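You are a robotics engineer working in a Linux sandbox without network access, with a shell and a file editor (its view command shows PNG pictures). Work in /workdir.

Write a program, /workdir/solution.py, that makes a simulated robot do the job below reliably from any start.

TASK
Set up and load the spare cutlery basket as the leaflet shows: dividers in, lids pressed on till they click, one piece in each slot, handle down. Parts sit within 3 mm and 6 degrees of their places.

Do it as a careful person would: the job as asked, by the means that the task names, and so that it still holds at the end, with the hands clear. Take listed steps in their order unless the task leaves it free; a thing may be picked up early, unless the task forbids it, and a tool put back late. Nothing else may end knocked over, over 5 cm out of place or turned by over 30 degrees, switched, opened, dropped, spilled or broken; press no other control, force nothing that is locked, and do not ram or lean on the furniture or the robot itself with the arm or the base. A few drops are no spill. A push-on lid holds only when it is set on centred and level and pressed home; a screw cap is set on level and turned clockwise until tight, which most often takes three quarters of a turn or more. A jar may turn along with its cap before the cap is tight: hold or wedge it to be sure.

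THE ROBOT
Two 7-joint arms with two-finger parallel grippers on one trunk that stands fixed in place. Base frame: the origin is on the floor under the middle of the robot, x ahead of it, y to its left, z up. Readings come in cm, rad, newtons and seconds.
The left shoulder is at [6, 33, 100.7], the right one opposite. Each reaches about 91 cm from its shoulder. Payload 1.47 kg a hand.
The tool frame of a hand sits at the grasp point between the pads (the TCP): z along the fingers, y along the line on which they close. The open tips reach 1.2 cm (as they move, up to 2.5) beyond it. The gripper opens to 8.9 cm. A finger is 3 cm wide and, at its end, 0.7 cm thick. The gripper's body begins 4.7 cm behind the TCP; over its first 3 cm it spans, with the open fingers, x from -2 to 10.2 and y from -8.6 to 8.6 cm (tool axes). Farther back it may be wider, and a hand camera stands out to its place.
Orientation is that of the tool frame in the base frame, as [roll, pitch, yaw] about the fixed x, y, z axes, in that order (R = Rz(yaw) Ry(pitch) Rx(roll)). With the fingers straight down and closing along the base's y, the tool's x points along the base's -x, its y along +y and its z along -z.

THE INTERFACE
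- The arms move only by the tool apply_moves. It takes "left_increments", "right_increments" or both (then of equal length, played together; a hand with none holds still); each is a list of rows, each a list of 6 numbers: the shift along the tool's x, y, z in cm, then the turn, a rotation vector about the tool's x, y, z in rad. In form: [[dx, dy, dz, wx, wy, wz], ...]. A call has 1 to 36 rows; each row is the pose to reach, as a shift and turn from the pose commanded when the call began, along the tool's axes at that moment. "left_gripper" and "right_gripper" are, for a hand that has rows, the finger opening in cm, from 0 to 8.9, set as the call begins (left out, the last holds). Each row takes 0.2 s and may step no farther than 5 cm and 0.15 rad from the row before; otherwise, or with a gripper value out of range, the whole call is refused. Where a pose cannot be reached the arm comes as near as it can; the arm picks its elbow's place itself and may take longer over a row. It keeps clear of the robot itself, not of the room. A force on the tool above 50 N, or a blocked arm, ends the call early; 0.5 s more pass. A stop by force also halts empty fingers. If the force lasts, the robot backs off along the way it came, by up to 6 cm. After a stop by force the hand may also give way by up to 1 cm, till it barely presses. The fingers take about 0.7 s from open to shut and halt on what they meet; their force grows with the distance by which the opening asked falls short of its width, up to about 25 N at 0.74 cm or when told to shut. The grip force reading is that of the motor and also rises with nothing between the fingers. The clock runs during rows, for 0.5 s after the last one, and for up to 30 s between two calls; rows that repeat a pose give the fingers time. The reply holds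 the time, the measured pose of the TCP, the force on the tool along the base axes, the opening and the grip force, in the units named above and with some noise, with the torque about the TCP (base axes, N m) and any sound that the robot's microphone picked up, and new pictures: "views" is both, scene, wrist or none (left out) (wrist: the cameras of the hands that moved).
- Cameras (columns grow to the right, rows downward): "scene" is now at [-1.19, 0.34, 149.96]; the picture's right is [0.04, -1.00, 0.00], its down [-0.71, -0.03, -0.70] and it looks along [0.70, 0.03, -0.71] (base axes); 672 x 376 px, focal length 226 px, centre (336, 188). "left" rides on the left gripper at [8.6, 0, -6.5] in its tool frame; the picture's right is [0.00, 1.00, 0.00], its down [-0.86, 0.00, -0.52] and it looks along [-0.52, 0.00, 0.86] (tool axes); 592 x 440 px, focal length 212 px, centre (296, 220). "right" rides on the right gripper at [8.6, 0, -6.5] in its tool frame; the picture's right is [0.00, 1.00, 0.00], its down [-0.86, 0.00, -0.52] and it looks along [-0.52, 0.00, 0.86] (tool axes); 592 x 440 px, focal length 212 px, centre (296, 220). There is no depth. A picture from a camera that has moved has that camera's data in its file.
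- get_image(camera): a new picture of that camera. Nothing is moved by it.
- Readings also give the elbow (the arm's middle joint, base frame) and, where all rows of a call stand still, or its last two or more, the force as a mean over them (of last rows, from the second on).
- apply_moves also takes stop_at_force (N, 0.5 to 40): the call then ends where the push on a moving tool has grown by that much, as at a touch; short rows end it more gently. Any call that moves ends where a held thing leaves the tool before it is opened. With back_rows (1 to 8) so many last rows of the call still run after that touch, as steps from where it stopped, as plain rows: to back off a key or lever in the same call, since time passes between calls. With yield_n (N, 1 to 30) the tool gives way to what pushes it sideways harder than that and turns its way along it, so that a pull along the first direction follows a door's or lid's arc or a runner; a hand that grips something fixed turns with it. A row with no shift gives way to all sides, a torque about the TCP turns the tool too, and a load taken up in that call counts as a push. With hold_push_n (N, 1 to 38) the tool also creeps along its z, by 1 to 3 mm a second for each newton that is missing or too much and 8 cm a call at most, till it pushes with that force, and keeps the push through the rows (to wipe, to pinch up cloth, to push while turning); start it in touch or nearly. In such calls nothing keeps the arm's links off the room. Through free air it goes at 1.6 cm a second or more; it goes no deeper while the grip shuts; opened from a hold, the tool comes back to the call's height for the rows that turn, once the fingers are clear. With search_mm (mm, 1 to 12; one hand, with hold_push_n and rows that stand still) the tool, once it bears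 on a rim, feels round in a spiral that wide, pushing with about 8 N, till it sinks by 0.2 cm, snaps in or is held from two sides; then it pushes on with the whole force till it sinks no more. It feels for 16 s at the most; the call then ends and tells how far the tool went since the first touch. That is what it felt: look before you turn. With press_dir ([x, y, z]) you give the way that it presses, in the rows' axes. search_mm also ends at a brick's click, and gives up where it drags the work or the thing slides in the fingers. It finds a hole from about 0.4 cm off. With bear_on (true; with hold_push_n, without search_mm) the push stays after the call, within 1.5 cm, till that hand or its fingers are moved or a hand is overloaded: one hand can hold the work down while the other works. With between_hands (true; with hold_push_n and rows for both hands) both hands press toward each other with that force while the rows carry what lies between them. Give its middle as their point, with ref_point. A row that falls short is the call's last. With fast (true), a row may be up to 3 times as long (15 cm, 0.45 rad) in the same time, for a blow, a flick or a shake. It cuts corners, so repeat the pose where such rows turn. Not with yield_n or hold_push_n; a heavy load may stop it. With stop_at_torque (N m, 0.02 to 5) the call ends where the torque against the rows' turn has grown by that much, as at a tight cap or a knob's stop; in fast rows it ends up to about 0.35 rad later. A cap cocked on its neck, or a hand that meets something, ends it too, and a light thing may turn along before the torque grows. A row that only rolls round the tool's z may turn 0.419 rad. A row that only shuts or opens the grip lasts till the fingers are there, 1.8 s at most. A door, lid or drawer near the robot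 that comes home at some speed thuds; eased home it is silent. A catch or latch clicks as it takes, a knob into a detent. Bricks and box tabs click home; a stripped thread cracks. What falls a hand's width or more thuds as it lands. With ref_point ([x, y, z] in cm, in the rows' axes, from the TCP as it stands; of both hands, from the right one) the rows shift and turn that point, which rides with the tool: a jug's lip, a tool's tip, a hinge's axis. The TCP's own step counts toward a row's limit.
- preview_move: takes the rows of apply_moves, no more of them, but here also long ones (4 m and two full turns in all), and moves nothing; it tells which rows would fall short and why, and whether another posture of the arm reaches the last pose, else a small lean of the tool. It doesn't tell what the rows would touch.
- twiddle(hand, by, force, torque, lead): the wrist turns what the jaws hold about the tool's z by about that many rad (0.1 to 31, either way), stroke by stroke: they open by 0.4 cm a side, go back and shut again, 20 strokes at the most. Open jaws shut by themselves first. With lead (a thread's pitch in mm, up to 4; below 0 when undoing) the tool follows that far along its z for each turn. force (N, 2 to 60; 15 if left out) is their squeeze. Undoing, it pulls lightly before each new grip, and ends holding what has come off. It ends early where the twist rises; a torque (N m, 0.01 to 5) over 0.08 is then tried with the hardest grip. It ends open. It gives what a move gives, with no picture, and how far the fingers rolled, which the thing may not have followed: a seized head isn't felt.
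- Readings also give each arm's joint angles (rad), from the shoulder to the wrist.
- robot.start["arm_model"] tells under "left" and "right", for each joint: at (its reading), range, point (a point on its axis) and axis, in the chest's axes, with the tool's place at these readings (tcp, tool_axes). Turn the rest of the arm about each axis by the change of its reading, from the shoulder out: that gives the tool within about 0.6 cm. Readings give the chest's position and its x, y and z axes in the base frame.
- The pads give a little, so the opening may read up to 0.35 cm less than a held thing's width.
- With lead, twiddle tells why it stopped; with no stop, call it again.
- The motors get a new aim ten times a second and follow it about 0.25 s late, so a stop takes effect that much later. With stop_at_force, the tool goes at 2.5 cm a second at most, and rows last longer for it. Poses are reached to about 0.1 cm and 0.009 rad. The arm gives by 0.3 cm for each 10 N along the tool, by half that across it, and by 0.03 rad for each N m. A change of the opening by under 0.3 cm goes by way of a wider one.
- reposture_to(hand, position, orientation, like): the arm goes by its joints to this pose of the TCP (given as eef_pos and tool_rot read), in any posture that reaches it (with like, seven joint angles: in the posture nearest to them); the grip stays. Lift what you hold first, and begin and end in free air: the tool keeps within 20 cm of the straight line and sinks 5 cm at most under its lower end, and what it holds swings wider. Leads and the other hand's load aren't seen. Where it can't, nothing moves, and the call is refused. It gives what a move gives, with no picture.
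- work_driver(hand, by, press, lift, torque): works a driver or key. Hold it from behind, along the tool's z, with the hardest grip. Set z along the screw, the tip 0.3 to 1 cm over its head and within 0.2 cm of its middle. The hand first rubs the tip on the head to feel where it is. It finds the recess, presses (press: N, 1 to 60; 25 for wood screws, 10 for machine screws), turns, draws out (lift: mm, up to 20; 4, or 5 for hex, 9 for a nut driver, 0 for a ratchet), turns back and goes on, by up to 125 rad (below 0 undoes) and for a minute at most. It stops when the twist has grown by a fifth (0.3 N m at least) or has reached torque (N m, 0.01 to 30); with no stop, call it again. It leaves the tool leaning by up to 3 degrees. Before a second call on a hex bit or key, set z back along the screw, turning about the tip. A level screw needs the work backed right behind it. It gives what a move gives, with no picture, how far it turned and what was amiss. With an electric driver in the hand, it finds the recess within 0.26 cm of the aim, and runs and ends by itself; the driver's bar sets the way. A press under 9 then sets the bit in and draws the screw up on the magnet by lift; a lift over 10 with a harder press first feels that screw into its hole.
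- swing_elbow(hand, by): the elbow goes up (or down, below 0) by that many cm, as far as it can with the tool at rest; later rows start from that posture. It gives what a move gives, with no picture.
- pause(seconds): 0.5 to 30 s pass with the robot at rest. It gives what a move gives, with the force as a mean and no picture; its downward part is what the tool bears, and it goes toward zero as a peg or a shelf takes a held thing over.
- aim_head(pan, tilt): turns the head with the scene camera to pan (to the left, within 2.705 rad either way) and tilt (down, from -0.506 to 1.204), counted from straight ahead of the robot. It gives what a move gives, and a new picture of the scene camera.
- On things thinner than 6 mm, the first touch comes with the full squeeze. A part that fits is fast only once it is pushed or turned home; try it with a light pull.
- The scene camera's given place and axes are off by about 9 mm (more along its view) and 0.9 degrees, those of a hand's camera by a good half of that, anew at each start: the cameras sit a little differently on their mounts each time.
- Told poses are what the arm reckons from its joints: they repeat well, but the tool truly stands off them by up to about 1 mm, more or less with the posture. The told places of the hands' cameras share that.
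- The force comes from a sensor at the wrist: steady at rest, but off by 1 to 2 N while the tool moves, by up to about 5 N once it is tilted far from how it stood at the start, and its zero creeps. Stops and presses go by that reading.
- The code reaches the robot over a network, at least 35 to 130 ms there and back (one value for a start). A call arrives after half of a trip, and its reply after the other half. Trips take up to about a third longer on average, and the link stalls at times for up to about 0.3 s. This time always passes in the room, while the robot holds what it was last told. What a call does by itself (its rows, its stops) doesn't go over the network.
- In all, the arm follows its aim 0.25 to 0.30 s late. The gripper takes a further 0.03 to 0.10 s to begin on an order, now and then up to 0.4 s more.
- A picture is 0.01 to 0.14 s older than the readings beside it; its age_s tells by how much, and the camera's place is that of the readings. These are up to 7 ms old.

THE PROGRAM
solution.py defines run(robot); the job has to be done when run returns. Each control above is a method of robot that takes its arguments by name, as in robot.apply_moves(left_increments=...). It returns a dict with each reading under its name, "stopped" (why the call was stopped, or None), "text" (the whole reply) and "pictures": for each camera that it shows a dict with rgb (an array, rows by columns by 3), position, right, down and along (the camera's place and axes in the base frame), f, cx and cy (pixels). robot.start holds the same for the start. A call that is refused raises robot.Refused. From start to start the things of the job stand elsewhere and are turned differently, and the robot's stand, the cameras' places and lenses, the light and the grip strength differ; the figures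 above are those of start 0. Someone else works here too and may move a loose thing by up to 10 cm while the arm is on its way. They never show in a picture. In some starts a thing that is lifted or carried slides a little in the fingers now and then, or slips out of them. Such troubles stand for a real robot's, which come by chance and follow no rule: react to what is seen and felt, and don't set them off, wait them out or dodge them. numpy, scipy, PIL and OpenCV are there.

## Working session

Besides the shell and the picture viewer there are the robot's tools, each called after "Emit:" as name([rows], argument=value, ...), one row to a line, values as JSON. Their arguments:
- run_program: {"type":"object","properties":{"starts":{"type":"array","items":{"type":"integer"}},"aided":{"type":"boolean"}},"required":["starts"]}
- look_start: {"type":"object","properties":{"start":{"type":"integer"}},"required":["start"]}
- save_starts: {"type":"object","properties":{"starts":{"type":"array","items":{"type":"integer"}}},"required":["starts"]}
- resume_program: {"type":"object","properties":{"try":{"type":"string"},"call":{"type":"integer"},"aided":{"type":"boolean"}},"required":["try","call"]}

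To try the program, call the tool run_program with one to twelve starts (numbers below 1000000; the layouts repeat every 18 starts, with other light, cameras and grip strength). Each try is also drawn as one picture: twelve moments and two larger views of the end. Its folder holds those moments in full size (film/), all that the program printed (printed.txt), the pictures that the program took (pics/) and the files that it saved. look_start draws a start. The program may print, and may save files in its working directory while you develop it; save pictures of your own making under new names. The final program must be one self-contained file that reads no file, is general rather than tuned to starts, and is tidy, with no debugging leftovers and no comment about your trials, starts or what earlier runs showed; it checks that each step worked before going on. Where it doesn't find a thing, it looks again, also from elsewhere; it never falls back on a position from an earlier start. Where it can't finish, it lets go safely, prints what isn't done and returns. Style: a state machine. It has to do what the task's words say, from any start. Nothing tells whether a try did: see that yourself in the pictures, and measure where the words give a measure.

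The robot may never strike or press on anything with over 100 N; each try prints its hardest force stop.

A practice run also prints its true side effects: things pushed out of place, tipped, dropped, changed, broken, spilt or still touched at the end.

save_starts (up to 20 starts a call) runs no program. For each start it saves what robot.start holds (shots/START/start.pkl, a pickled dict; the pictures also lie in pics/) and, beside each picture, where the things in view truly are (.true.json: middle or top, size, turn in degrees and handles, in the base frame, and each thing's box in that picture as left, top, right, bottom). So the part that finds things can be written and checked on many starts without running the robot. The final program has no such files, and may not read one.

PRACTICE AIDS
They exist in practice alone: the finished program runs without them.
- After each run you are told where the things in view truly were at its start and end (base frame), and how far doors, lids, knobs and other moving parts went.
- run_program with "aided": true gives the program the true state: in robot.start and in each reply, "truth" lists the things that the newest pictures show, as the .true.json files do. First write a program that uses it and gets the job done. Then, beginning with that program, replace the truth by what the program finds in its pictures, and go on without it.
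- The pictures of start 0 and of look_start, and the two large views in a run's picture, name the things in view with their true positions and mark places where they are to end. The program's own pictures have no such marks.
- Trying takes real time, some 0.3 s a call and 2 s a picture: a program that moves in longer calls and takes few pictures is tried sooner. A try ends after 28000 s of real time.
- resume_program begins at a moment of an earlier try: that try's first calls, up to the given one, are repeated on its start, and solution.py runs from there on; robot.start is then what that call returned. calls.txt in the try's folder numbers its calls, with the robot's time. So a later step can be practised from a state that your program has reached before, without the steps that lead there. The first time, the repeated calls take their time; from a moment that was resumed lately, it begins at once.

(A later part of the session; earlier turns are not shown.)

Emit:
run_program(starts=[171,172,173,174,175,176,177,178,179,180,181,182])

```text
start 171: the program ran to its end; ended at 1269 s after 621 calls; force stops 0; side effects: none; picture: runs/032_start171/film.png
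truly, at the start (base frame, cm): basket divider middle [58.0, 4.7, 78.4], turned -90.0 degrees; basket divider middle [58.0, -0.5, 78.4], turned -90.0 degrees; basket divider middle [58.0, -5.7, 78.4], turned -90.0 degrees; dinner fork middle [73.3, 41.0, 76.2], turned -90.0 degrees; dinner fork middle [73.3, 36.6, 76.2], turned -90.0 degrees; dinner fork middle [73.3, 32.2, 76.2], turned -90.0 degrees; soup spoon middle [73.0, 27.4, 76.1], turned -90.0 degrees; soup spoon middle [73.0, 22.3, 76.1], turned -90.0 degrees; soup spoon middle [73.0, 17.2, 76.1], turned -90.0 degrees; cake fork middle [71.1, -18.8, 76.2], turned -90.0 degrees; cake fork middle [71.1, -23.2, 76.2], turned -90.0 degrees; cake fork middle [71.1, -27.6, 76.2], turned -90.0 degrees; coffee spoon middle [70.9, -32.1, 76.2], turned -90.0 degrees; coffee spoon middle [70.9, -36.5, 76.2], turned -90.0 degrees; coffee spoon middle [70.9, -40.9, 76.2], turned -90.0 degrees; slotted lid middle [54.6, 43.3, 75.9], turned 130.0 degrees
truly, at the end (base frame, cm): basket divider middle [74.4, 3.4, 78.8], turned -90.0 degrees; basket divider middle [74.4, -2.5, 78.8], turned -90.0 degrees; basket divider middle [74.3, -8.5, 78.8], turned -90.0 degrees; dinner fork middle [77.7, 6.5, 85.0], turned -90.0 degrees; dinner fork middle [74.3, 6.5, 85.0], turned -90.0 degrees; dinner fork middle [71.1, 6.5, 85.0], turned -90.0 degrees; soup spoon middle [77.8, 0.5, 84.7], turned -90.0 degrees; soup spoon middle [74.4, 0.5, 84.7], turned -90.0 degrees; soup spoon middle [71.2, 0.5, 84.7], turned -89.0 degrees; cake fork middle [77.6, -5.5, 82.8], turned -91.0 degrees; cake fork middle [74.4, -5.5, 82.8], turned -90.0 degrees; cake fork middle [70.9, -5.5, 82.8], turned -90.0 degrees; coffee spoon middle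 [77.6, -11.5, 82.6], turned -90.0 degrees; coffee spoon middle [74.3, -11.5, 82.6], turned -90.0 degrees; coffee spoon middle [71.0, -11.5, 82.6], turned -90.0 degrees; slotted lid middle [74.4, 6.4, 83.8], turned 90.0 degrees
618 finish The basket is set up and loaded.

start 172: the program ran to its end; ended at 1281 s after 659 calls; force stops 0; side effects: none; picture: runs/032_start172/film.png
truly, at the start (base frame, cm): basket divider middle [48.0, -5.3, 78.4], turned -90.0 degrees; basket divider middle [48.0, -10.5, 78.4], turned -90.0 degrees; basket divider middle [48.0, -15.7, 78.4], turned -90.0 degrees; dinner fork middle [63.3, 31.0, 76.2], turned -90.0 degrees; dinner fork middle [63.3, 26.6, 76.2], turned -90.0 degrees; dinner fork middle [63.3, 22.2, 76.2], turned -90.0 degrees; soup spoon middle [63.0, 17.4, 76.1], turned -90.0 degrees; soup spoon middle [63.0, 12.3, 76.1], turned -90.0 degrees; soup spoon middle [63.0, 7.2, 76.1], turned -90.0 degrees; cake fork middle [61.1, -28.8, 76.2], turned -90.0 degrees; cake fork middle [61.1, -33.2, 76.2], turned -90.0 degrees; cake fork middle [61.1, -37.6, 76.2], turned -90.0 degrees; coffee spoon middle [60.9, -42.1, 76.2], turned -90.0 degrees; coffee spoon middle [60.9, -46.5, 76.2], turned -90.0 degrees; coffee spoon middle [60.9, -50.9, 76.2], turned -90.0 degrees; slotted lid middle [45.5, 25.0, 75.9], turned 3.0 degrees
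truly, at the end (base frame, cm): basket divider middle [64.4, -6.3, 78.8], turned -90.0 degrees; basket divider middle [64.5, -12.3, 78.8], turned -90.0 degrees; basket divider middle [64.5, -18.3, 78.8], turned -90.0 degrees; dinner fork middle [67.6, -3.3, 85.0], turned -90.0 degrees; dinner fork middle [64.5, -3.3, 85.0], turned -90.0 degrees; dinner fork middle [61.1, -3.3, 85.0], turned -90.0 degrees; soup spoon middle [67.9, -9.3, 84.7], turned -88.0 degrees; soup spoon middle [64.6, -9.4, 84.7], turned -90.0 degrees; soup spoon middle [61.2, -9.3, 84.7], turned -92.0 degrees; cake fork middle [67.8, -15.4, 82.8], turned -90.0 degrees; cake fork middle [64.3, -15.4, 82.8], turned -90.0 degrees; cake fork middle [61.1, -15.3, 82.8], turned -90.0 degrees; coffee spoon middle [67.7, -21.3, 82.6], turned -90.0 degrees; coffee spoon middle [64.4, -21.4, 82.6], turned -89.0 degrees; coffee spoon middle [61.1, -21.4, 82.6], turned -89.0 degrees; slotted lid middle [64.4, -3.4, 83.7], turned -90.0 degrees
570 insert_piece coffee spoon 2: the part slipped out of the fingers
656 finish The basket is set up and loaded.

start 173: the program ran to its end; ended at 1594 s after 764 calls; force stops 0; side effects: none; picture: runs/032_start173/film.png
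truly, at the start (base frame, cm): basket divider middle [48.0, -5.3, 78.4], turned -90.0 degrees; basket divider middle [48.0, -10.5, 78.4], turned -90.0 degrees; basket divider middle [48.0, -15.7, 78.4], turned -90.0 degrees; dinner fork middle [63.3, 31.0, 76.2], turned -90.0 degrees; dinner fork middle [63.3, 26.6, 76.2], turned -90.0 degrees; dinner fork middle [63.3, 22.2, 76.2], turned -90.0 degrees; soup spoon middle [63.0, 17.4, 76.1], turned -90.0 degrees; soup spoon middle [63.0, 12.3, 76.1], turned -90.0 degrees; soup spoon middle [63.0, 7.2, 76.1], turned -90.0 degrees; cake fork middle [61.1, -28.8, 76.2], turned -90.0 degrees; cake fork middle [61.1, -33.2, 76.2], turned -90.0 degrees; cake fork middle [61.1, -37.6, 76.2], turned -90.0 degrees; coffee spoon middle [60.9, -42.1, 76.2], turned -90.0 degrees; coffee spoon middle [60.9, -46.5, 76.2], turned -90.0 degrees; coffee spoon middle [60.9, -50.9, 76.2], turned -90.0 degrees; slotted lid middle [44.2, 27.2, 75.9], turned 47.0 degrees
truly, at the end (base frame, cm): basket divider middle [64.5, -18.6, 78.8], turned -90.0 degrees; basket divider middle [64.5, -6.5, 78.8], turned -90.0 degrees; basket divider middle [64.5, -12.6, 78.8], turned -90.0 degrees; dinner fork middle [67.7, -3.5, 85.0], turned -94.0 degrees; dinner fork middle [64.3, -3.5, 85.0], turned -90.0 degrees; dinner fork middle [61.1, -3.5, 85.0], turned -90.0 degrees; soup spoon middle [67.8, -9.5, 84.7], turned -90.0 degrees; soup spoon middle [64.5, -9.5, 84.7], turned -90.0 degrees; soup spoon middle [61.3, -9.5, 84.7], turned -90.0 degrees; cake fork middle [67.8, -15.5, 82.8], turned -90.0 degrees; cake fork middle [64.5, -15.6, 82.8], turned -87.0 degrees; cake fork middle [61.2, -15.5, 82.8], turned -90.0 degrees; coffee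 spoon middle [67.8, -21.5, 82.6], turned -90.0 degrees; coffee spoon middle [64.4, -21.6, 82.6], turned -89.0 degrees; coffee spoon middle [61.2, -21.5, 82.6], turned -89.0 degrees; slotted lid middle [64.4, -3.6, 83.7], turned -90.0 degrees
77 pick divider 3: the divider is not where it was
557 lay_down coffee spoon 1: the part slipped out of the fingers
583 lay_down coffee spoon 1: the part slipped out of the fingers
761 finish The basket is set up and loaded.

start 174: the program ran to its end; ended at 1193 s after 596 calls; force stops 0; side effects: none; picture: runs/032_start174/film.png
truly, at the start (base frame, cm): basket divider middle [48.0, 4.7, 78.4], turned -90.0 degrees; basket divider middle [48.0, -0.5, 78.4], turned -90.0 degrees; basket divider middle [48.0, -5.7, 78.4], turned -90.0 degrees; dinner fork middle [63.3, 41.0, 76.2], turned -90.0 degrees; dinner fork middle [63.3, 36.6, 76.2], turned -90.0 degrees; dinner fork middle [63.3, 32.2, 76.2], turned -90.0 degrees; soup spoon middle [63.0, 27.4, 76.1], turned -90.0 degrees; soup spoon middle [63.0, 22.3, 76.1], turned -90.0 degrees; soup spoon middle [63.0, 17.2, 76.1], turned -90.0 degrees; cake fork middle [61.1, -18.8, 76.2], turned -90.0 degrees; cake fork middle [61.1, -23.2, 76.2], turned -90.0 degrees; cake fork middle [61.1, -27.6, 76.2], turned -90.0 degrees; coffee spoon middle [60.9, -32.1, 76.2], turned -90.0 degrees; coffee spoon middle [60.9, -36.5, 76.2], turned -90.0 degrees; coffee spoon middle [60.9, -40.9, 76.2], turned -90.0 degrees; slotted lid middle [44.0, 44.9, 75.8], turned 46.0 degrees
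truly, at the end (base frame, cm): basket divider middle [64.3, 3.7, 78.8], turned -90.0 degrees; basket divider middle [64.4, -2.2, 78.8], turned -90.0 degrees; basket divider middle [64.4, -8.2, 78.8], turned -90.0 degrees; dinner fork middle [67.7, 6.8, 85.0], turned -90.0 degrees; dinner fork middle [64.3, 6.8, 85.0], turned -90.0 degrees; dinner fork middle [61.0, 6.8, 85.0], turned -90.0 degrees; soup spoon middle [67.8, 0.8, 84.7], turned -90.0 degrees; soup spoon middle [64.5, 0.8, 84.7], turned -90.0 degrees; soup spoon middle [61.3, 0.8, 84.7], turned -90.0 degrees; cake fork middle [67.6, -5.3, 82.8], turned -87.0 degrees; cake fork middle [64.3, -5.3, 82.8], turned -90.0 degrees; cake fork middle [61.1, -5.3, 82.8], turned -91.0 degrees; coffee spoon middle [67.6, -11.2, 82.6], turned -90.0 degrees; coffee spoon middle [64.4, -11.2, 82.6], turned -91.0 degrees; coffee spoon middle [61.0, -11.2, 82.6], turned -90.0 degrees; slotted lid middle [64.3, 6.7, 83.7], turned -90.0 degrees
594 finish The basket is set up and loaded.

start 175: the program ran to its end; ended at 1343 s after 681 calls; force stops 0; side effects: none; picture: runs/032_start175/film.png
truly, at the start (base frame, cm): basket divider middle [43.0, 4.7, 78.4], turned -90.0 degrees; basket divider middle [43.0, -0.5, 78.4], turned -90.0 degrees; basket divider middle [43.0, -5.7, 78.4], turned -90.0 degrees; dinner fork middle [58.3, 41.0, 76.2], turned -90.0 degrees; dinner fork middle [58.3, 36.6, 76.2], turned -90.0 degrees; dinner fork middle [58.3, 32.2, 76.2], turned -90.0 degrees; soup spoon middle [58.0, 27.4, 76.1], turned -90.0 degrees; soup spoon middle [58.0, 22.3, 76.1], turned -90.0 degrees; soup spoon middle [58.0, 17.2, 76.1], turned -90.0 degrees; cake fork middle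 [56.1, -18.8, 76.2], turned -90.0 degrees; cake fork middle [56.1, -23.2, 76.2], turned -90.0 degrees; cake fork middle [56.1, -27.6, 76.2], turned -90.0 degrees; coffee spoon middle [55.9, -32.1, 76.2], turned -90.0 degrees; coffee spoon middle [55.9, -36.5, 76.2], turned -90.0 degrees; coffee spoon middle [55.9, -40.9, 76.2], turned -90.0 degrees; slotted lid middle [40.5, 35.0, 75.9], turned 3.0 degrees
truly, at the end (base frame, cm): basket divider middle [59.4, 3.4, 78.8], turned -90.0 degrees; basket divider middle [59.3, -2.5, 78.8], turned -90.0 degrees; basket divider middle [59.4, -8.5, 78.8], turned -90.0 degrees; dinner fork middle [62.6, 6.5, 85.0], turned -90.0 degrees; dinner fork middle [59.3, 6.5, 85.0], turned -94.0 degrees; dinner fork middle [56.0, 6.5, 85.0], turned -90.0 degrees; soup spoon middle [62.7, 0.3, 84.7], turned -90.0 degrees; soup spoon middle [59.5, 0.5, 84.7], turned -90.0 degrees; soup spoon middle [56.3, 0.5, 84.7], turned -90.0 degrees; cake fork middle [62.6, -5.5, 82.8], turned -90.0 degrees; cake fork middle [59.3, -5.6, 82.8], turned -90.0 degrees; cake fork middle [56.0, -5.5, 82.8], turned -90.0 degrees; coffee spoon middle [62.6, -11.6, 82.6], turned -90.0 degrees; coffee spoon middle [59.3, -11.5, 82.6], turned -90.0 degrees; coffee spoon middle [56.1, -11.5, 82.6], turned -89.0 degrees; slotted lid middle [59.3, 6.4, 83.7], turned 90.0 degrees
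82 pick divider 3: the part slipped out of the fingers
148 pick lid 1: the fingers did not get hold of the lid
679 finish The basket is set up and loaded.

start 176: the program ran to its end; ended at 1211 s after 606 calls; force stops 0; side effects: none; picture: runs/032_start176/film.png
truly, at the start (base frame, cm): basket divider middle [48.0, 9.7, 78.4], turned -90.0 degrees; basket divider middle [48.0, 4.5, 78.4], turned -90.0 degrees; basket divider middle [48.0, -0.7, 78.4], turned -90.0 degrees; dinner fork middle [63.3, 46.0, 76.2], turned -90.0 degrees; dinner fork middle [63.3, 41.6, 76.2], turned -90.0 degrees; dinner fork middle [63.3, 37.2, 76.2], turned -90.0 degrees; soup spoon middle [63.0, 32.4, 76.1], turned -90.0 degrees; soup spoon middle [63.0, 27.3, 76.1], turned -90.0 degrees; soup spoon middle [63.0, 22.2, 76.1], turned -90.0 degrees; cake fork middle [61.1, -13.8, 76.2], turned -90.0 degrees; cake fork middle [61.1, -18.2, 76.2], turned -90.0 degrees; cake fork middle [61.1, -22.6, 76.2], turned -90.0 degrees; coffee spoon middle [60.9, -27.1, 76.2], turned -90.0 degrees; coffee spoon middle [60.9, -31.5, 76.2], turned -90.0 degrees; coffee spoon middle [60.9, -35.9, 76.2], turned -90.0 degrees; slotted lid middle [43.0, 43.2, 75.9], turned 157.0 degrees
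truly, at the end (base frame, cm): basket divider middle [64.5, 8.8, 78.8], turned -90.0 degrees; basket divider middle [64.5, 2.8, 78.8], turned -90.0 degrees; basket divider middle [64.5, -3.2, 78.8], turned -90.0 degrees; dinner fork middle [67.7, 11.8, 85.0], turned -89.0 degrees; dinner fork middle [64.4, 11.9, 85.0], turned -90.0 degrees; dinner fork middle [61.1, 11.9, 85.0], turned -90.0 degrees; soup spoon middle [67.9, 5.9, 84.7], turned -90.0 degrees; soup spoon middle [64.5, 5.8, 84.7], turned -90.0 degrees; soup spoon middle [61.3, 5.8, 84.7], turned -90.0 degrees; cake fork middle [67.7, -0.3, 82.8], turned -90.0 degrees; cake fork middle [64.3, -0.3, 82.8], turned -90.0 degrees; cake fork middle [61.1, -0.3, 82.8], turned -91.0 degrees; coffee spoon middle [67.8, -6.3, 82.6], turned -90.0 degrees; coffee spoon middle [64.5, -6.1, 82.6], turned -90.0 degrees; coffee spoon middle [61.2, -6.1, 82.6], turned -90.0 degrees; slotted lid middle [64.4, 11.8, 83.7], turned -90.0 degrees
604 finish The basket is set up and loaded.

start 177: the program ran to its end; ended at 1669 s after 767 calls; force stops 0; side effects: none; picture: runs/032_start177/film.png
truly, at the start (base frame, cm): basket divider middle [63.0, -0.3, 78.4], turned -90.0 degrees; basket divider middle [63.0, -5.5, 78.4], turned -90.0 degrees; basket divider middle [63.0, -10.7, 78.4], turned -90.0 degrees; dinner fork middle [78.3, 36.0, 76.2], turned -90.0 degrees; dinner fork middle [78.3, 31.6, 76.2], turned -90.0 degrees; dinner fork middle [78.3, 27.2, 76.2], turned -90.0 degrees; soup spoon middle [78.0, 22.4, 76.1], turned -90.0 degrees; soup spoon middle [78.0, 17.3, 76.1], turned -90.0 degrees; soup spoon middle [78.0, 12.2, 76.1], turned -90.0 degrees; cake fork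 middle [76.1, -23.8, 76.2], turned -90.0 degrees; cake fork middle [76.1, -28.2, 76.2], turned -90.0 degrees; cake fork middle [76.1, -32.6, 76.2], turned -90.0 degrees; coffee spoon middle [75.9, -37.1, 76.2], turned -90.0 degrees; coffee spoon middle [75.9, -41.5, 76.2], turned -90.0 degrees; coffee spoon middle [75.9, -45.9, 76.2], turned -90.0 degrees; slotted lid middle [56.4, 31.9, 75.9], turned 176.0 degrees
truly, at the end (base frame, cm): basket divider middle [79.5, -1.6, 78.8], turned -90.0 degrees; basket divider middle [79.4, -7.6, 78.8], turned -90.0 degrees; basket divider middle [79.3, -13.1, 78.8], turned -85.0 degrees; dinner fork middle [82.7, 1.4, 85.0], turned -93.0 degrees; dinner fork middle [79.3, 1.5, 85.0], turned -90.0 degrees; dinner fork middle [76.1, 1.5, 85.0], turned -90.0 degrees; soup spoon middle [82.9, -4.6, 84.7], turned -90.0 degrees; soup spoon middle [79.6, -4.5, 84.7], turned -90.0 degrees; soup spoon middle [76.3, -4.5, 84.7], turned -90.0 degrees; cake fork middle [82.7, -10.5, 82.8], turned -90.0 degrees; cake fork middle [79.3, -10.5, 82.8], turned -90.0 degrees; cake fork middle [76.1, -10.6, 82.8], turned -90.0 degrees; coffee spoon middle [82.7, -16.5, 82.6], turned -91.0 degrees; coffee spoon middle [79.4, -16.5, 82.6], turned -92.0 degrees; coffee spoon middle [76.1, -16.5, 82.6], turned -90.0 degrees; slotted lid middle [79.4, 1.4, 83.7], turned -90.0 degrees
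114 insert_divider divider 3: the divider is not seen in its grooves
136 pick lid 1: the fingers did not get hold of the lid
766 finish The basket is set up and loaded.

start 178: the program ran to its end; ended at 1161 s after 600 calls; force stops 0; side effects: none; picture: runs/032_start178/film.png
truly, at the start (base frame, cm): basket divider middle [48.0, -0.3, 78.4], turned -90.0 degrees; basket divider middle [48.0, -5.5, 78.4], turned -90.0 degrees; basket divider middle [48.0, -10.7, 78.4], turned -90.0 degrees; dinner fork middle [63.3, 36.0, 76.2], turned -90.0 degrees; dinner fork middle [63.3, 31.6, 76.2], turned -90.0 degrees; dinner fork middle [63.3, 27.2, 76.2], turned -90.0 degrees; soup spoon middle [63.0, 22.4, 76.1], turned -90.0 degrees; soup spoon middle [63.0, 17.3, 76.1], turned -90.0 degrees; soup spoon middle [63.0, 12.2, 76.1], turned -90.0 degrees; cake fork middle [61.1, -23.8, 76.2], turned -90.0 degrees; cake fork middle [61.1, -28.2, 76.2], turned -90.0 degrees; cake fork middle [61.1, -32.6, 76.2], turned -90.0 degrees; coffee spoon middle [60.9, -37.1, 76.2], turned -90.0 degrees; coffee spoon middle [60.9, -41.5, 76.2], turned -90.0 degrees; coffee spoon middle [60.9, -45.9, 76.2], turned -90.0 degrees; slotted lid middle [46.0, 33.1, 75.9], turned 0.0 degrees
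truly, at the end (base frame, cm): basket divider middle [64.5, -1.4, 78.8], turned -90.0 degrees; basket divider middle [64.5, -7.5, 78.8], turned -90.0 degrees; basket divider middle [64.5, -13.4, 78.8], turned -90.0 degrees; dinner fork middle [67.7, 1.6, 85.0], turned -90.0 degrees; dinner fork middle [64.3, 1.7, 85.0], turned -90.0 degrees; dinner fork middle [61.0, 1.7, 85.0], turned -90.0 degrees; soup spoon middle [67.8, -4.4, 84.7], turned -90.0 degrees; soup spoon middle [64.6, -4.4, 84.7], turned -91.0 degrees; soup spoon middle [61.3, -4.3, 84.7], turned -91.0 degrees; cake fork middle [67.6, -10.4, 82.8], turned -89.0 degrees; cake fork middle [64.3, -10.4, 82.8], turned -90.0 degrees; cake fork middle [61.1, -10.3, 82.8], turned -90.0 degrees; coffee spoon middle [67.8, -16.4, 82.6], turned -90.0 degrees; coffee spoon middle [64.5, -16.5, 82.6], turned -90.0 degrees; coffee spoon middle [61.2, -16.3, 82.6], turned -90.0 degrees; slotted lid middle [64.4, 1.6, 83.7], turned -90.0 degrees
597 finish The basket is set up and loaded.

start 179: the program ran to its end; ended at 1402 s after 681 calls; force stops 0; side effects: none; picture: runs/032_start179/film.png
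truly, at the start (base frame, cm): basket divider middle [63.0, 9.7, 78.4], turned -90.0 degrees; basket divider middle [63.0, 4.5, 78.4], turned -90.0 degrees; basket divider middle [63.0, -0.7, 78.4], turned -90.0 degrees; dinner fork middle [78.3, 46.0, 76.2], turned -90.0 degrees; dinner fork middle [78.3, 41.6, 76.2], turned -90.0 degrees; dinner fork middle [78.3, 37.2, 76.2], turned -90.0 degrees; soup spoon middle [78.0, 32.4, 76.1], turned -90.0 degrees; soup spoon middle [78.0, 27.3, 76.1], turned -90.0 degrees; soup spoon middle [78.0, 22.2, 76.1], turned -90.0 degrees; cake fork middle [76.1, -13.8, 76.2], turned -90.0 degrees; cake fork middle [76.1, -18.2, 76.2], turned -90.0 degrees; cake fork middle [76.1, -22.6, 76.2], turned -90.0 degrees; coffee spoon middle [75.9, -27.1, 76.2], turned -90.0 degrees; coffee spoon middle [75.9, -31.5, 76.2], turned -90.0 degrees; coffee spoon middle [75.9, -35.9, 76.2], turned -90.0 degrees; slotted lid middle [59.2, 41.7, 75.9], turned -48.0 degrees
truly, at the end (base frame, cm): basket divider middle [79.4, 8.7, 78.8], turned -90.0 degrees; basket divider middle [79.4, 2.7, 78.8], turned -90.0 degrees; basket divider middle [79.5, -3.3, 78.8], turned -90.0 degrees; dinner fork middle [82.6, 11.6, 85.0], turned -90.0 degrees; dinner fork middle [79.3, 11.7, 85.0], turned -90.0 degrees; dinner fork middle [76.0, 11.7, 85.0], turned -90.0 degrees; soup spoon middle [82.8, 5.6, 84.7], turned -90.0 degrees; soup spoon middle [79.6, 5.7, 84.7], turned -90.0 degrees; soup spoon middle [76.3, 5.7, 84.7], turned -90.0 degrees; cake fork middle [82.6, -0.4, 82.8], turned -90.0 degrees; cake fork middle [79.3, -0.4, 82.8], turned -90.0 degrees; cake fork middle [76.0, -0.2, 82.8], turned -90.0 degrees; coffee spoon middle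 [82.7, -6.2, 82.6], turned -90.0 degrees; coffee spoon middle [79.4, -6.2, 82.6], turned -90.0 degrees; coffee spoon middle [76.1, -6.2, 82.6], turned -90.0 degrees; slotted lid middle [79.4, 11.7, 83.7], turned -90.0 degrees
678 finish The basket is set up and loaded.

start 180: the program ran to its end; ended at 1418 s after 693 calls; force stops 0; side effects: none; picture: runs/032_start180/film.png
truly, at the start (base frame, cm): basket divider middle [63.0, -0.3, 78.4], turned -90.0 degrees; basket divider middle [63.0, -5.5, 78.4], turned -90.0 degrees; basket divider middle [63.0, -10.7, 78.4], turned -90.0 degrees; dinner fork middle [78.3, 36.0, 76.2], turned -90.0 degrees; dinner fork middle [78.3, 31.6, 76.2], turned -90.0 degrees; dinner fork middle [78.3, 27.2, 76.2], turned -90.0 degrees; soup spoon middle [78.0, 22.4, 76.1], turned -90.0 degrees; soup spoon middle [78.0, 17.3, 76.1], turned -90.0 degrees; soup spoon middle [78.0, 12.2, 76.1], turned -90.0 degrees; cake fork middle [76.1, -23.8, 76.2], turned -90.0 degrees; cake fork middle [76.1, -28.2, 76.2], turned -90.0 degrees; cake fork middle [76.1, -32.6, 76.2], turned -90.0 degrees; coffee spoon middle [75.9, -37.1, 76.2], turned -90.0 degrees; coffee spoon middle [75.9, -41.5, 76.2], turned -90.0 degrees; coffee spoon middle [75.9, -45.9, 76.2], turned -90.0 degrees; slotted lid middle [60.2, 40.5, 75.7], turned -130.0 degrees
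truly, at the end (base frame, cm): basket divider middle [79.4, -1.2, 78.8], turned -90.0 degrees; basket divider middle [79.5, -7.2, 78.8], turned -90.0 degrees; basket divider middle [79.5, -13.2, 78.8], turned -90.0 degrees; dinner fork middle [82.6, 1.8, 85.0], turned -90.0 degrees; dinner fork middle [79.3, 1.8, 85.0], turned -90.0 degrees; dinner fork middle [76.0, 1.8, 85.0], turned -90.0 degrees; soup spoon middle [82.8, -4.3, 84.7], turned -89.0 degrees; soup spoon middle [79.5, -4.2, 84.7], turned -90.0 degrees; soup spoon middle [76.2, -4.2, 84.7], turned -90.0 degrees; cake fork middle [79.3, -10.2, 82.8], turned -90.0 degrees; cake fork middle [76.0, -10.2, 82.8], turned -91.0 degrees; coffee spoon middle [82.7, -16.3, 82.6], turned -89.0 degrees; coffee spoon middle [79.4, -16.3, 82.6], turned -90.0 degrees; coffee spoon middle [76.1, -16.2, 82.6], turned -90.0 degrees; slotted lid middle [79.4, 1.7, 83.7], turned -90.0 degrees; slotted lid middle [79.4, -4.3, 83.7], turned -90.0 degrees
692 finish The basket is set up and loaded.

start 181: the program ran to its end; ended at 971 s after 460 calls; force stops 0; side effects: cb dinner fork2 on the floor; picture: runs/032_start181/film.png
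truly, at the start (base frame, cm): basket divider middle [53.0, 4.7, 78.4], turned -90.0 degrees; basket divider middle [53.0, -0.5, 78.4], turned -90.0 degrees; basket divider middle [53.0, -5.7, 78.4], turned -90.0 degrees; dinner fork middle [68.3, 41.0, 76.2], turned -90.0 degrees; dinner fork middle [68.3, 36.6, 76.2], turned -90.0 degrees; dinner fork middle [68.3, 32.2, 76.2], turned -90.0 degrees; soup spoon middle [68.0, 27.4, 76.1], turned -90.0 degrees; soup spoon middle [68.0, 22.3, 76.1], turned -90.0 degrees; soup spoon middle [68.0, 17.2, 76.1], turned -90.0 degrees; cake fork middle [66.1, -18.8, 76.2], turned -90.0 degrees; cake fork middle [66.1, -23.2, 76.2], turned -90.0 degrees; cake fork middle [66.1, -27.6, 76.2], turned -90.0 degrees; coffee spoon middle [65.9, -32.1, 76.2], turned -90.0 degrees; coffee spoon middle [65.9, -36.5, 76.2], turned -90.0 degrees; coffee spoon middle [65.9, -40.9, 76.2], turned -90.0 degrees; slotted lid middle [50.5, 35.0, 75.9], turned 3.0 degrees
truly, at the end (base frame, cm): dinner fork middle [72.7, 6.7, 85.0], turned -96.0 degrees; dinner fork middle [69.4, 6.8, 85.0], turned -90.0 degrees; dinner fork middle [20.2, 17.6, 3.4], turned 81.0 degrees; soup spoon middle [68.0, 27.4, 76.1], turned -90.0 degrees; soup spoon middle [68.0, 22.3, 76.1], turned -90.0 degrees; soup spoon middle [68.0, 17.2, 76.1], turned -90.0 degrees; cake fork middle [66.1, -18.8, 76.2], turned -90.0 degrees; cake fork middle [66.1, -23.2, 76.2], turned -90.0 degrees; cake fork middle [66.1, -27.6, 76.2], turned -90.0 degrees; coffee spoon middle [65.9, -32.1, 76.2], turned -90.0 degrees; coffee spoon middle [65.9, -36.5, 76.2], turned -90.0 degrees; coffee spoon middle [65.9, -40.9, 76.2], turned -90.0 degrees; slotted lid middle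 [69.4, 6.7, 83.7], turned -90.0 degrees; slotted lid middle [69.3, 0.7, 83.7], turned 90.0 degrees; slotted lid middle [69.3, -5.3, 83.7], turned 90.0 degrees; slotted lid middle [69.3, -11.3, 83.7], turned 90.0 degrees
279 insert_piece dinner fork 3: the part slipped out of the fingers
310 choose dinner fork 3: no loose dinner fork is to be seen
327 choose dinner fork 3: no loose dinner fork is to be seen
343 choose dinner fork 3: no loose dinner fork is to be seen
359 choose dinner fork 3: no loose dinner fork is to be seen
376 choose dinner fork 3: no loose dinner fork is to be seen
392 choose dinner fork 3: no loose dinner fork is to be seen
408 choose dinner fork 3: no loose dinner fork is to be seen
425 choose dinner fork 3: no loose dinner fork is to be seen
441 choose dinner fork 3: no loose dinner fork is to be seen
457 choose dinner fork 3: no loose dinner fork is to be seen
457 finish Not done: dinner fork 3, soup spoon 1, soup spoon 2, soup spoon 3, cake fork 1, cake fork 2, cake fork 3, coff

start 182: the program ran to its end; ended at 1267 s after 642 calls; force stops 0; side effects: none; picture: runs/032_start182/film.png
truly, at the start (base frame, cm): basket divider middle [48.0, 9.7, 78.4], turned -90.0 degrees; basket divider middle [48.0, 4.5, 78.4], turned -90.0 degrees; basket divider middle [48.0, -0.7, 78.4], turned -90.0 degrees; dinner fork middle [63.3, 46.0, 76.2], turned -90.0 degrees; dinner fork middle [63.3, 41.6, 76.2], turned -90.0 degrees; dinner fork middle [63.3, 37.2, 76.2], turned -90.0 degrees; soup spoon middle [63.0, 32.4, 76.1], turned -90.0 degrees; soup spoon middle [63.0, 27.3, 76.1], turned -90.0 degrees; soup spoon middle [63.0, 22.2, 76.1], turned -90.0 degrees; cake fork middle [61.1, -13.8, 76.2], turned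 -90.0 degrees; cake fork middle [61.1, -18.2, 76.2], turned -90.0 degrees; cake fork middle [61.1, -22.6, 76.2], turned -90.0 degrees; coffee spoon middle [60.9, -27.1, 76.2], turned -90.0 degrees; coffee spoon middle [60.9, -31.5, 76.2], turned -90.0 degrees; coffee spoon middle [60.9, -35.9, 76.2], turned -90.0 degrees; slotted lid middle [45.1, 49.3, 75.9], turned 159.0 degrees
truly, at the end (base frame, cm): basket divider middle [64.4, 8.9, 78.8], turned -91.0 degrees; basket divider middle [64.4, 2.9, 78.8], turned -91.0 degrees; basket divider middle [64.3, -3.1, 78.8], turned -91.0 degrees; dinner fork middle [67.7, 11.9, 85.0], turned -91.0 degrees; dinner fork middle [64.5, 11.9, 85.0], turned -90.0 degrees; dinner fork middle [61.1, 12.0, 85.0], turned -91.0 degrees; soup spoon middle [67.9, 5.7, 84.7], turned -91.0 degrees; soup spoon middle [64.5, 5.8, 84.7], turned -91.0 degrees; soup spoon middle [61.3, 6.0, 84.7], turned -91.0 degrees; cake fork middle [67.6, -0.1, 82.8], turned -91.0 degrees; cake fork middle [64.3, -0.1, 82.8], turned -91.0 degrees; cake fork middle [60.9, 0.0, 82.8], turned -91.0 degrees; coffee spoon middle [67.5, -6.1, 82.6], turned -91.0 degrees; coffee spoon middle [64.2, -6.1, 82.6], turned -91.0 degrees; coffee spoon middle [60.9, -6.0, 82.6], turned -90.0 degrees; slotted lid middle [64.4, 11.9, 83.8], turned 89.0 degrees
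147 pick lid 3: the fingers did not get hold of the lid
640 finish The basket is set up and loaded.
```

```bash
cd /workdir && python3 dev/tl.py 032_start181 262 282 v | cut -c1-220; echo; python3 dev/tl.py 032_start177 76 130 v | cut -c1-220
```

```text
  262 t568 l rep  [52.98, 19.44, 83.65] F [-0.4, 0.0, -0.4] w 1.41
  263 t570 l rep  [53.07, 6.43, 83.63] F [0.0, -0.3, -1.0] w 1.41
  264 t571 l rep  [53.0, -6.48, 83.65] F [-0.6, 0.1, -0.5] w 1.41
  265 t573 r rep  [53.02, -26.72, 85.55] F [0.2, 0.0, 0.8] w 3.52
 match moved [ 0. 0. -0.2] [-0. -1. -0.]
 fit dinner fork share 1.00 at [ 52.84 -13.26 81.69] [ -0.08 -0.96 -90.19]
 fit Head share 1.00 at [52.95 -3.57 81.51] [ -0.08 -1.23 -90.26]
  268 t575 r app 2 [52.83, -25.16, 84.54] F [-0.3, 0.0, 0.7] w 3.52
  269 t577 r app 9 [52.86, -22.25, 82.43] F [0.2, -0.1, 0.8] w 3.52
  270 t578 r app 1 [52.84, -22.25, 82.44] F [-0.6, -0.1, 0.5] w 2.43
  271 t580 l app 1 [53.02, -6.56, 83.64] F [-0.1, 0.0, -0.2] w 2.82
  272 t582 l app 4 [53.03, -6.34, 90.62] F [-0.3, -0.2, 0.1] w 2.82
== insert_piece dinner fork 3 (call 272
  273 t584 l rep  [34.92, 44.28, 105.27] F [0.3, 0.3, -0.2] w 2.82
  274 t587 r rep  [53.19, -13.72, 91.65] F [0.1, -0.1, 0.4] w 2.43
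  275 t589 r rep  [53.48, -5.17, 100.8] F [-0.1, -0.5, 0.4] w 2.43
  276 t590 r rep  [53.73, 3.46, 109.97] F [0.3, 0.2, 0.4] w 2.43
  277 t592 r app 4 [53.77, 3.44, 104.96] F [0.2, -0.3, 0.9] w 0.58 heard: thud
 match moved [-0.6 0. 0. ] [ 0. 11. 0.]
 fit dinner fork share 0.39 at [55.17 5.06 95.84] [ 109.05 -79.41 -106.97]
 twist 3.3
 shows back False
  279 t594 r app 6 [53.76, 3.45, 104.94] F [0.2, -0.2, 1.1] w 0.0 heard: thud, thud stopped in row 1 (right hand): the held thing 
dinner fork 3: the part slipped out of the fingers

  76 t217 r app 1 [77.05, -7.38, 82.29] F [-0.1, -0.6, 0.2] w 2.39
  77 t218 r app 4 [77.02, -7.39, 90.23] F [-0.1, -0.3, -0.1] w 2.39
 fit divider share 0.89 at [79.3 -7.41 75.21] [ 0. -0.63 -0.23]
 plan right [ 62.87 -10.72 74.79 -0. 0.04 0.04] cost 3.86 (0, np.int64(1), np.False_)
== pick divider 3 (call 78
  79 t224 l app 6 [65.36, 3.61, 98.99] F [1.5, 1.2, 0.4] w 0.0
  80 t226 l rep  [54.22, 17.17, 102.77] F [-0.1, 2.2, 1.7] w 0.0
  81 t229 l rep  [43.06, 30.74, 106.5] F [-1.1, 1.5, 1.7] w 0.0
  82 t231 l rep  [31.88, 44.29, 110.26] F [-0.1, 0.3, 0.0] w 0.0
  83 t233 l app 5 [34.93, 44.23, 105.29] F [0.0, 0.1, 0.4] w 0.0
  84 t235 r rep  [60.66, -10.74, 90.94] F [0.1, -0.3, 0.0] w 2.39
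 fit divider share 0.67 at [ 63.92 -10.72 74.8 ] [-0. -0. -0.03]
 fit divider share 1.00 at [ 62.83 -10.72 74.79] [0. 0.01 0.06]
  86 t237 r app 3 [60.65, -10.73, 84.94] F [0.2, -0.4, -0.2] w 2.39
  87 t240 r app 9 [60.71, -10.73, 81.97] F [0.2, -0.3, -0.1] w 2.39
  88 t241 r app 1 [60.7, -10.71, 81.96] F [0.1, 0.4, 0.0] w 0.39
  89 t243 r app 5 [60.69, -10.74, 87.95] F [0.1, -0.5, -0.4] w 0.39
== insert_divider divider 3 (call 89
  90 t244 r app 3 [60.63, -10.65, 92.93] F [0.1, 0.1, -0.2] w 0.31
  91 t246 r rep  [77.03, -13.45, 93.38] F [0.1, -0.2, 0.1] w 0.31
  92 t249 l app 5 [28.9, 44.23, 115.28] F [0.1, 0.3, 0.2] w 0.0
  93 t251 l rep  [42.12, 28.66, 108.21] F [-1.1, 1.5, 1.7] w 0.0
  94 t254 l rep  [55.28, 13.15, 101.11] F [-0.3, 2.3, 2.0] w 0.0
  95 t256 l rep  [68.42, -2.39, 93.99] F [1.8, 1.3, 0.3] w 0.0
  96 t258 l app 5 [71.35, -2.35, 88.98] F [1.7, 1.3, 0.2] w 0.0
 mesh share 0.45 moved [-1.3 -0. 2.4] [ 0. -0.51 -0. ] mid [ 79.12 -13.44 87.13] [ 0.03 0.32 -0.21]
  99 t263 r app 4 [77.01, -13.36, 93.04] F [0.0, -0.3, -0.2] w 0.31
  100 t265 r app 13 [76.89, -13.39, 91.99] F [-1.5, -0.6, 1.0] w 0.36 stopped in row 11 (right hand): the force on the tool change
  101 t267 r app 6 [77.05, -13.4, 96.13] F [0.2, -0.4, -0.2] w 0.36
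 mesh share 0.58 moved [-0.13 0. 0. ] [ 0. 4.75 -0. ] mid [ 79.52 -13.42 89.97] [-0.03 -4.82 -0.41]
  104 t272 r app 4 [77.45, -13.45, 93.2] F [0.2, -0.3, -0.1] w 0.36
  105 t275 r app 13 [77.36, -13.39, 92.05] F [-0.2, -0.4, 0.1] w 0.36 stopped in row 11 (right hand): the force on the tool change
  106 t277 r app 6 [77.35, -13.38, 96.22] F [0.2, -0.3, -0.4] w 0.36
 mesh share 0.52 moved [-0.05 0. -0.15] [ 0. 6.5 -0. ] mid [ 79.74 -13.36 90.17] [ 0.4 -6.51 -0.5 ]
  109 t282 r app 5 [77.4, -13.46, 93.21] F [0.1, -0.3, 0.2] w 0.36
  110 t285 r app 13 [77.39, -13.44, 91.45] F [-0.2, -0.4, 0.0] w 0.36
  111 t290 r app 20 [77.34, -13.36, 85.1] F [-0.6, -0.2, 3.9] w 0.36
  112 t291 r app 1 [77.34, -13.37, 85.09] F [0.1, -0.4, 0.3] w 2.39
  113 t293 r app 4 [77.38, -13.46, 92.87] F [0.3, -0.4, 0.1] w 2.39
 fit divider share 0.85 at [ 79.04 -13.16 74.93] [-0.04 -1.1 3.82]
divider 3: the divider is not seen in its grooves
 plan left [56.16 31.97 74.94 0.08 -0.14 84.82] cost 3.07 (180, np.int64(0), np.False_)
== pick lid 1 (call 129
  130 t327 l app 1 [34.89, 44.23, 105.29] F [0.1, 0.0, 0.2] w 4.39
```

```bash
cd /workdir && sed -n 1,175p src/b_model.py; ls runs/032_start177/ | head -30; ls runs/032_start177/pics | sed -n 1,50p | tr '\n' ' '
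```

```text
# ---------------------------------------------------------------- the parts and the hand

MAT_Z = 74.8

# Points on the edges of a part, each with the edge's direction, the way out of the part and the
# depth of the side wall below it.
Edges = namedtuple("Edges", "points along out wall")


def joined(parts):
    return Edges(*(np.concatenate(column) for column in zip(*parts)))


def edge(start, end, out, count, wall=0.0):
    start, end = np.array(start, float), np.array(end, float)
    points = start + (np.arange(count)[:, None] + 0.5) / count * (end - start)
    return Edges(points, np.tile(unit(end - start), (count, 1)),
                 np.tile(np.array(out, float), (count, 1)), np.full(count, wall))


def rectangle(x, half_x, half_y, z, counts, wall, hole=False):
    """The edges of a level face or hole, short of its corners."""
    way, long_x, long_y = -1 if hole else 1, half_x - 0.12, half_y - 0.12
    sides = []
    for side in (1, -1):
        at_x, at_y = x + side * half_x, side * half_y
        sides.append(edge((x - long_x, at_y, z), (x + long_x, at_y, z), (0, way * side, 0), counts[0], wall))
        sides.append(edge((at_x, -long_y, z), (at_x, long_y, z), (way * side, 0, 0), counts[1], wall))
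    return joined(sides)


def outline(solid, eye, rounding):
    """The silhouette of a box with rounded edges, without an end whose face is turned to the eye."""
    core, sides = solid.half - rounding, []
    for axis in range(3):
        across = [other for other in range(3) if other != axis]
        for signs in ((1, 1), (1, -1), (-1, 1), (-1, -1)):
            corner = np.zeros(3)
            corner[across] = signs
            middle, along = solid.pose[:3, 3] + corner * core, np.eye(3)[axis]
            out = unit(np.cross(along, middle - eye))
            out = out if out @ corner > 0 else -out
            if (out * corner)[across].min() >= 0 and corner[0] * unit(eye - middle)[0] < 0.28:
                middle, half = middle + rounding * out, along * (core[axis] - 0.08)
                sides.append(edge(middle - half, middle + half, out, 24 if core[axis] > 2 else 9))
    return joined(sides)


def within(x, y, half_x, half_y):
    return (np.abs(x) <= half_x) & (np.abs(y) <= half_y)


def finger_tip(opening):
    """How far the fingers end beyond the TCP; they swing on links."""
    return np.sqrt(5.5 ** 2 - (opening / 2 - 0.9) ** 2) - 3.0


def hand_boxes(opening):
    """Body, camera, fingers and links, in the tool frame."""
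    tip, gap = finger_tip(opening), opening / 2
    knuckle_y, knuckle_z = 5.1 + 1.05 * gap - 0.06 * gap ** 2, -4.0 - 0.3 * gap - 0.075 * gap ** 2
    boxes = [box((-2.3, 2.7), (-5.1, 5.1), (-17, -4.8)), box((-5.5, -2.3), (-1.8, 1.8), (-12.3, -8)),
             box((7.2, 10.6), (-2.2, 2.2), (-10, -6.6)), box((2.7, 7.2), (-0.8, 0.8), (-12.5, -9))]
    for side in (1, -1):
        boxes += [box((-1.5, 1.5), (side * gap, side * (gap + 0.7)), (tip - 1.2, tip)),
                  box((-1.5, 1.5), (side * gap, side * (gap + 1.4)), (tip - 4.9, tip - 1.2)),
                  box((-1.3, 1.3), (side * gap, side * (gap + 2.9)), (tip - 7.2, tip - 4.9)),
                  box((-0.7, 0.7), (side * (gap + 2), side * knuckle_y), (knuckle_z - 2, knuckle_z + 0.65))]
    return boxes


@lru_cache(None)
def hand_skin(opening):
    """Points on the hand, closest together on the fingers."""
    boxes = hand_boxes(opening)
    return np.vstack([skin(boxes, 0.9), skin([one for one in boxes if one.pose[2, 3] > -2.5], 0.35)])


def tool_over(x, z, lean, depth=2.45):
    """A tool pose whose axis runs down through (x, 0, z), depth beyond the TCP.

    The fingers close along y and point toward +x by lean degrees; the camera is on the +x side.
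    """
    return shift(x, 0, z) @ turn("y", -lean) @ turn("x", 180) @ shift(z=-depth)


def corner_drop(lean):
    """How far a leaning finger's lower corner lies below the middle of its tip."""
    return 1.5 * abs(np.sin(np.radians(lean)))


# The dislike of a grip that is weighed only where the better ones are hindered.
MAKESHIFT = 3.5


class Grip(namedtuple("Grip", "tool dislike width opening slack last", defaults=(0.0, 0.0, 0.4, True))):
    """A way to hold a part.

    It has the tool's pose in the part's frame, how much less it is liked, the part's width there, how wide
    the fingers open, how far short they may stop, and whether the part can be put in its place so held.
    """

    @property
    def sink(self):
        """How much farther the finger tips reach once they have shut."""
        return max(finger_tip(self.width) - finger_tip(self.opening), 0.0)


# Each kind of part below tells its colour (tint), its solid boxes and those of its holder, the edges to
# look for from an eye, the turns (flips) that leave it the same, the grips that suit it where it lies,
# the last grips for putting it in, and its poses when it is laid on the mat or offered to the other hand.
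# A grey part's pattern is 1 on its pale top face, which lies at the height top, and -1 on what is darker
# beside it.  To press on that face the fingers stand press_opening apart.


class Basket:
    """Its frame lies under its middle, with x away from the robot and y toward its handle."""

    name, tint = "basket", "grey"
    floor, top = 0.4, 7.9
    bays, grooves = (9.0, 3.0, -3.0, -9.0), (6.0, 0.0, -6.0)
    body = [box((-6.55, 6.55), (-12.47, 12.47), (0, top)), box((-3.1, 3.1), (12.47, 14.9), (6.0, 7.4))]

    def __init__(self):
        self.boxes = [box((side * 5.75, side * 6.25), (y - 0.6, y + 0.6), (self.top, self.top + 0.7))
                      for side in (1, -1) for y in self.bays]
        ledge, end = self.top, self.top - 0.23
        self.rim = joined([one for side in (1, -1) for one in (
            edge((side * 6.55, -12.2, ledge), (side * 6.55, 12.2, ledge), (side, 0, 0), 60, 0.5),
            edge((side * 5.17, -11.7, ledge), (side * 5.17, 11.7, ledge), (-side, 0, 0), 50, 7.0),
            edge((-4.9, side * 12.47, end), (4.9, side * 12.47, end), (0, side, 0), 30, 0.8),
            edge((-4.9, side * 11.97, end), (4.9, side * 11.97, end), (0, -side, 0), 20, 7.0))])

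    def edges(self, eye):
        return self.rim

    def pattern(self, x, y):
        rim = within(x, y, 6.4, 12.3) & ~within(x, y, 5.3, 11.8)
        return 1.0 * rim - (within(x, y, 7.9, 13.6) & ~within(x, y, 6.8, 12.7))


class Divider:
    """Its frame lies under its middle, with x along it.  Its top has a broad band without holes."""

    name, tint, flips = "divider", "grey", (0, 180)
    top, press_opening = 7.3, 0.0
    boxes = [box((-5.1, 5.1), (-0.2, 0.2), (0, top))]
    holder = [box((end * 3.0, end * 5.2), (side * 0.25, side * 0.7), (0, 1.5)) for end in (1, -1) for side in (1, -1)]
    holes = np.array([(x, 0, z) for x in np.arange(-4.4, 4.5, 0.8).clip(-4.3, 4.3) for z in np.arange(1.1, 5.7, 0.9)])
    rim = joined([edge((-4.5, 0, top), (4.5, 0, top), (0, 0, 1), 9), edge((-4.5, 0, 0), (4.5, 0, 0), (0, 0, -1), 9),
                  edge((5.1, 0, 1), (5.1, 0, top), (1, 0, 0), 9), edge((-5.1, 0, 1), (-5.1, 0, top), (-1, 0, 0), 9)])
    upside_down = shift(z=2 * holes[:, 2].mean()) @ turn("x", 180)
    lying = [turn("z", way) @ shift(z=z) @ turn("x", side * roll) @ shift(z=-3.65)
             for way in (0, 180) for side in (1, -1) for roll, z in ((90, 0.2), (65, 1.7), (115, 1.7))]

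    def edges(self, eye):
        return rectangle(0, 5.1, 0.2, self.top, (24, 8), self.top)

    def pattern(self, x, y):
        return 1.0 * within(x, y, 5.0, 0.14) - (within(x, y, 6.2, 0.75) & ~within(x, y, 5.3, 0.35))

    def by_top(self, x, lean, depth, dislike):
        return Grip(tool_over(x, self.top - depth, lean), dislike, 0.4, 2.4, last=-3 < x < 2)

    def by_edges(self, pose, x, way, give, depth):
        """From above, across the top and the bottom edge; the hand rolls by up to give degrees less than the plate."""
        face = shift(x, 0, self.top / 2) @ turn("x", -90 if pose[2, 1] > 0 else 90) @ turn("z", way)
        roll = np.degrees(np.arcsin(np.clip((pose @ face)[2, 1], -1, 1)))
        spared = np.clip(roll, -give, give)
        tool = face @ turn("x", -spared) @ tool_over(0, 0, 0, finger_tip(self.top))
        overlap = self.top / 2 * abs(np.sin(np.radians(spared)))
        lowest = placed(pose @ tool, hand_skin(self.top))[:, 2].min()
        depth = min(depth, (lowest - floor_under(self, pose)) / max(-(pose @ tool)[2, 2], 0.1) - overlap)
        dislike = 1.2 - depth + 0.01 * give if abs(roll) < 40 and depth > 0 else np.inf
        return Grip(tool @ shift(z=depth + overlap), dislike, 7.15, 8.7, max(depth, 0.4), False)
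calls.txt
film
film.png
log.txt
pics
printed.txt
solution.py
state_0000_find_basket.pkl
state_0004_calibrate.pkl
state_0023_search.pkl
state_0030_choose.pkl
state_0030_pick.pkl
state_0037_insert_divider.pkl
state_0052_choose.pkl
state_0052_pick.pkl
state_0063_insert_divider.pkl
state_0078_choose.pkl
state_0078_pick.pkl
state_0089_insert_divider.pkl
state_0114_recover.pkl
state_0118_find_basket.pkl
state_0126_inspect.pkl
state_0129_choose.pkl
state_0129_pick.pkl
state_0136_recover.pkl
state_0138_find_basket.pkl
state_0142_inspect.pkl
state_0149_search.pkl
state_0157_choose.pkl
state_0157_pick.pkl
000_left.json 000_left.png 000_right.json 000_right.png 000_scene.json 000_scene.png 005_right.json 005_right.png 008_right.json 008_right.png 012_right.json 012_right.png 014_right.json 014_right.png 017_right.json 017_right.png 026_left.json 026_left.png 028_left.json 028_left.png 031_left.json 031_left.png 034_left.json 034_left.png 038_right.json 038_right.png 041_right.json 041_right.png 045_right.json 045_right.png 060_left.json 060_left.png 061_right.json 061_right.png 069_right.json 069_right.png 078_right.json 078_right.png 092_left.json 092_left.png 093_right.json 093_right.png 100_right.json 100_right.png 108_right.json 108_right.png 122_left.json 122_left.png 123_right.json 123_right.png 
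```

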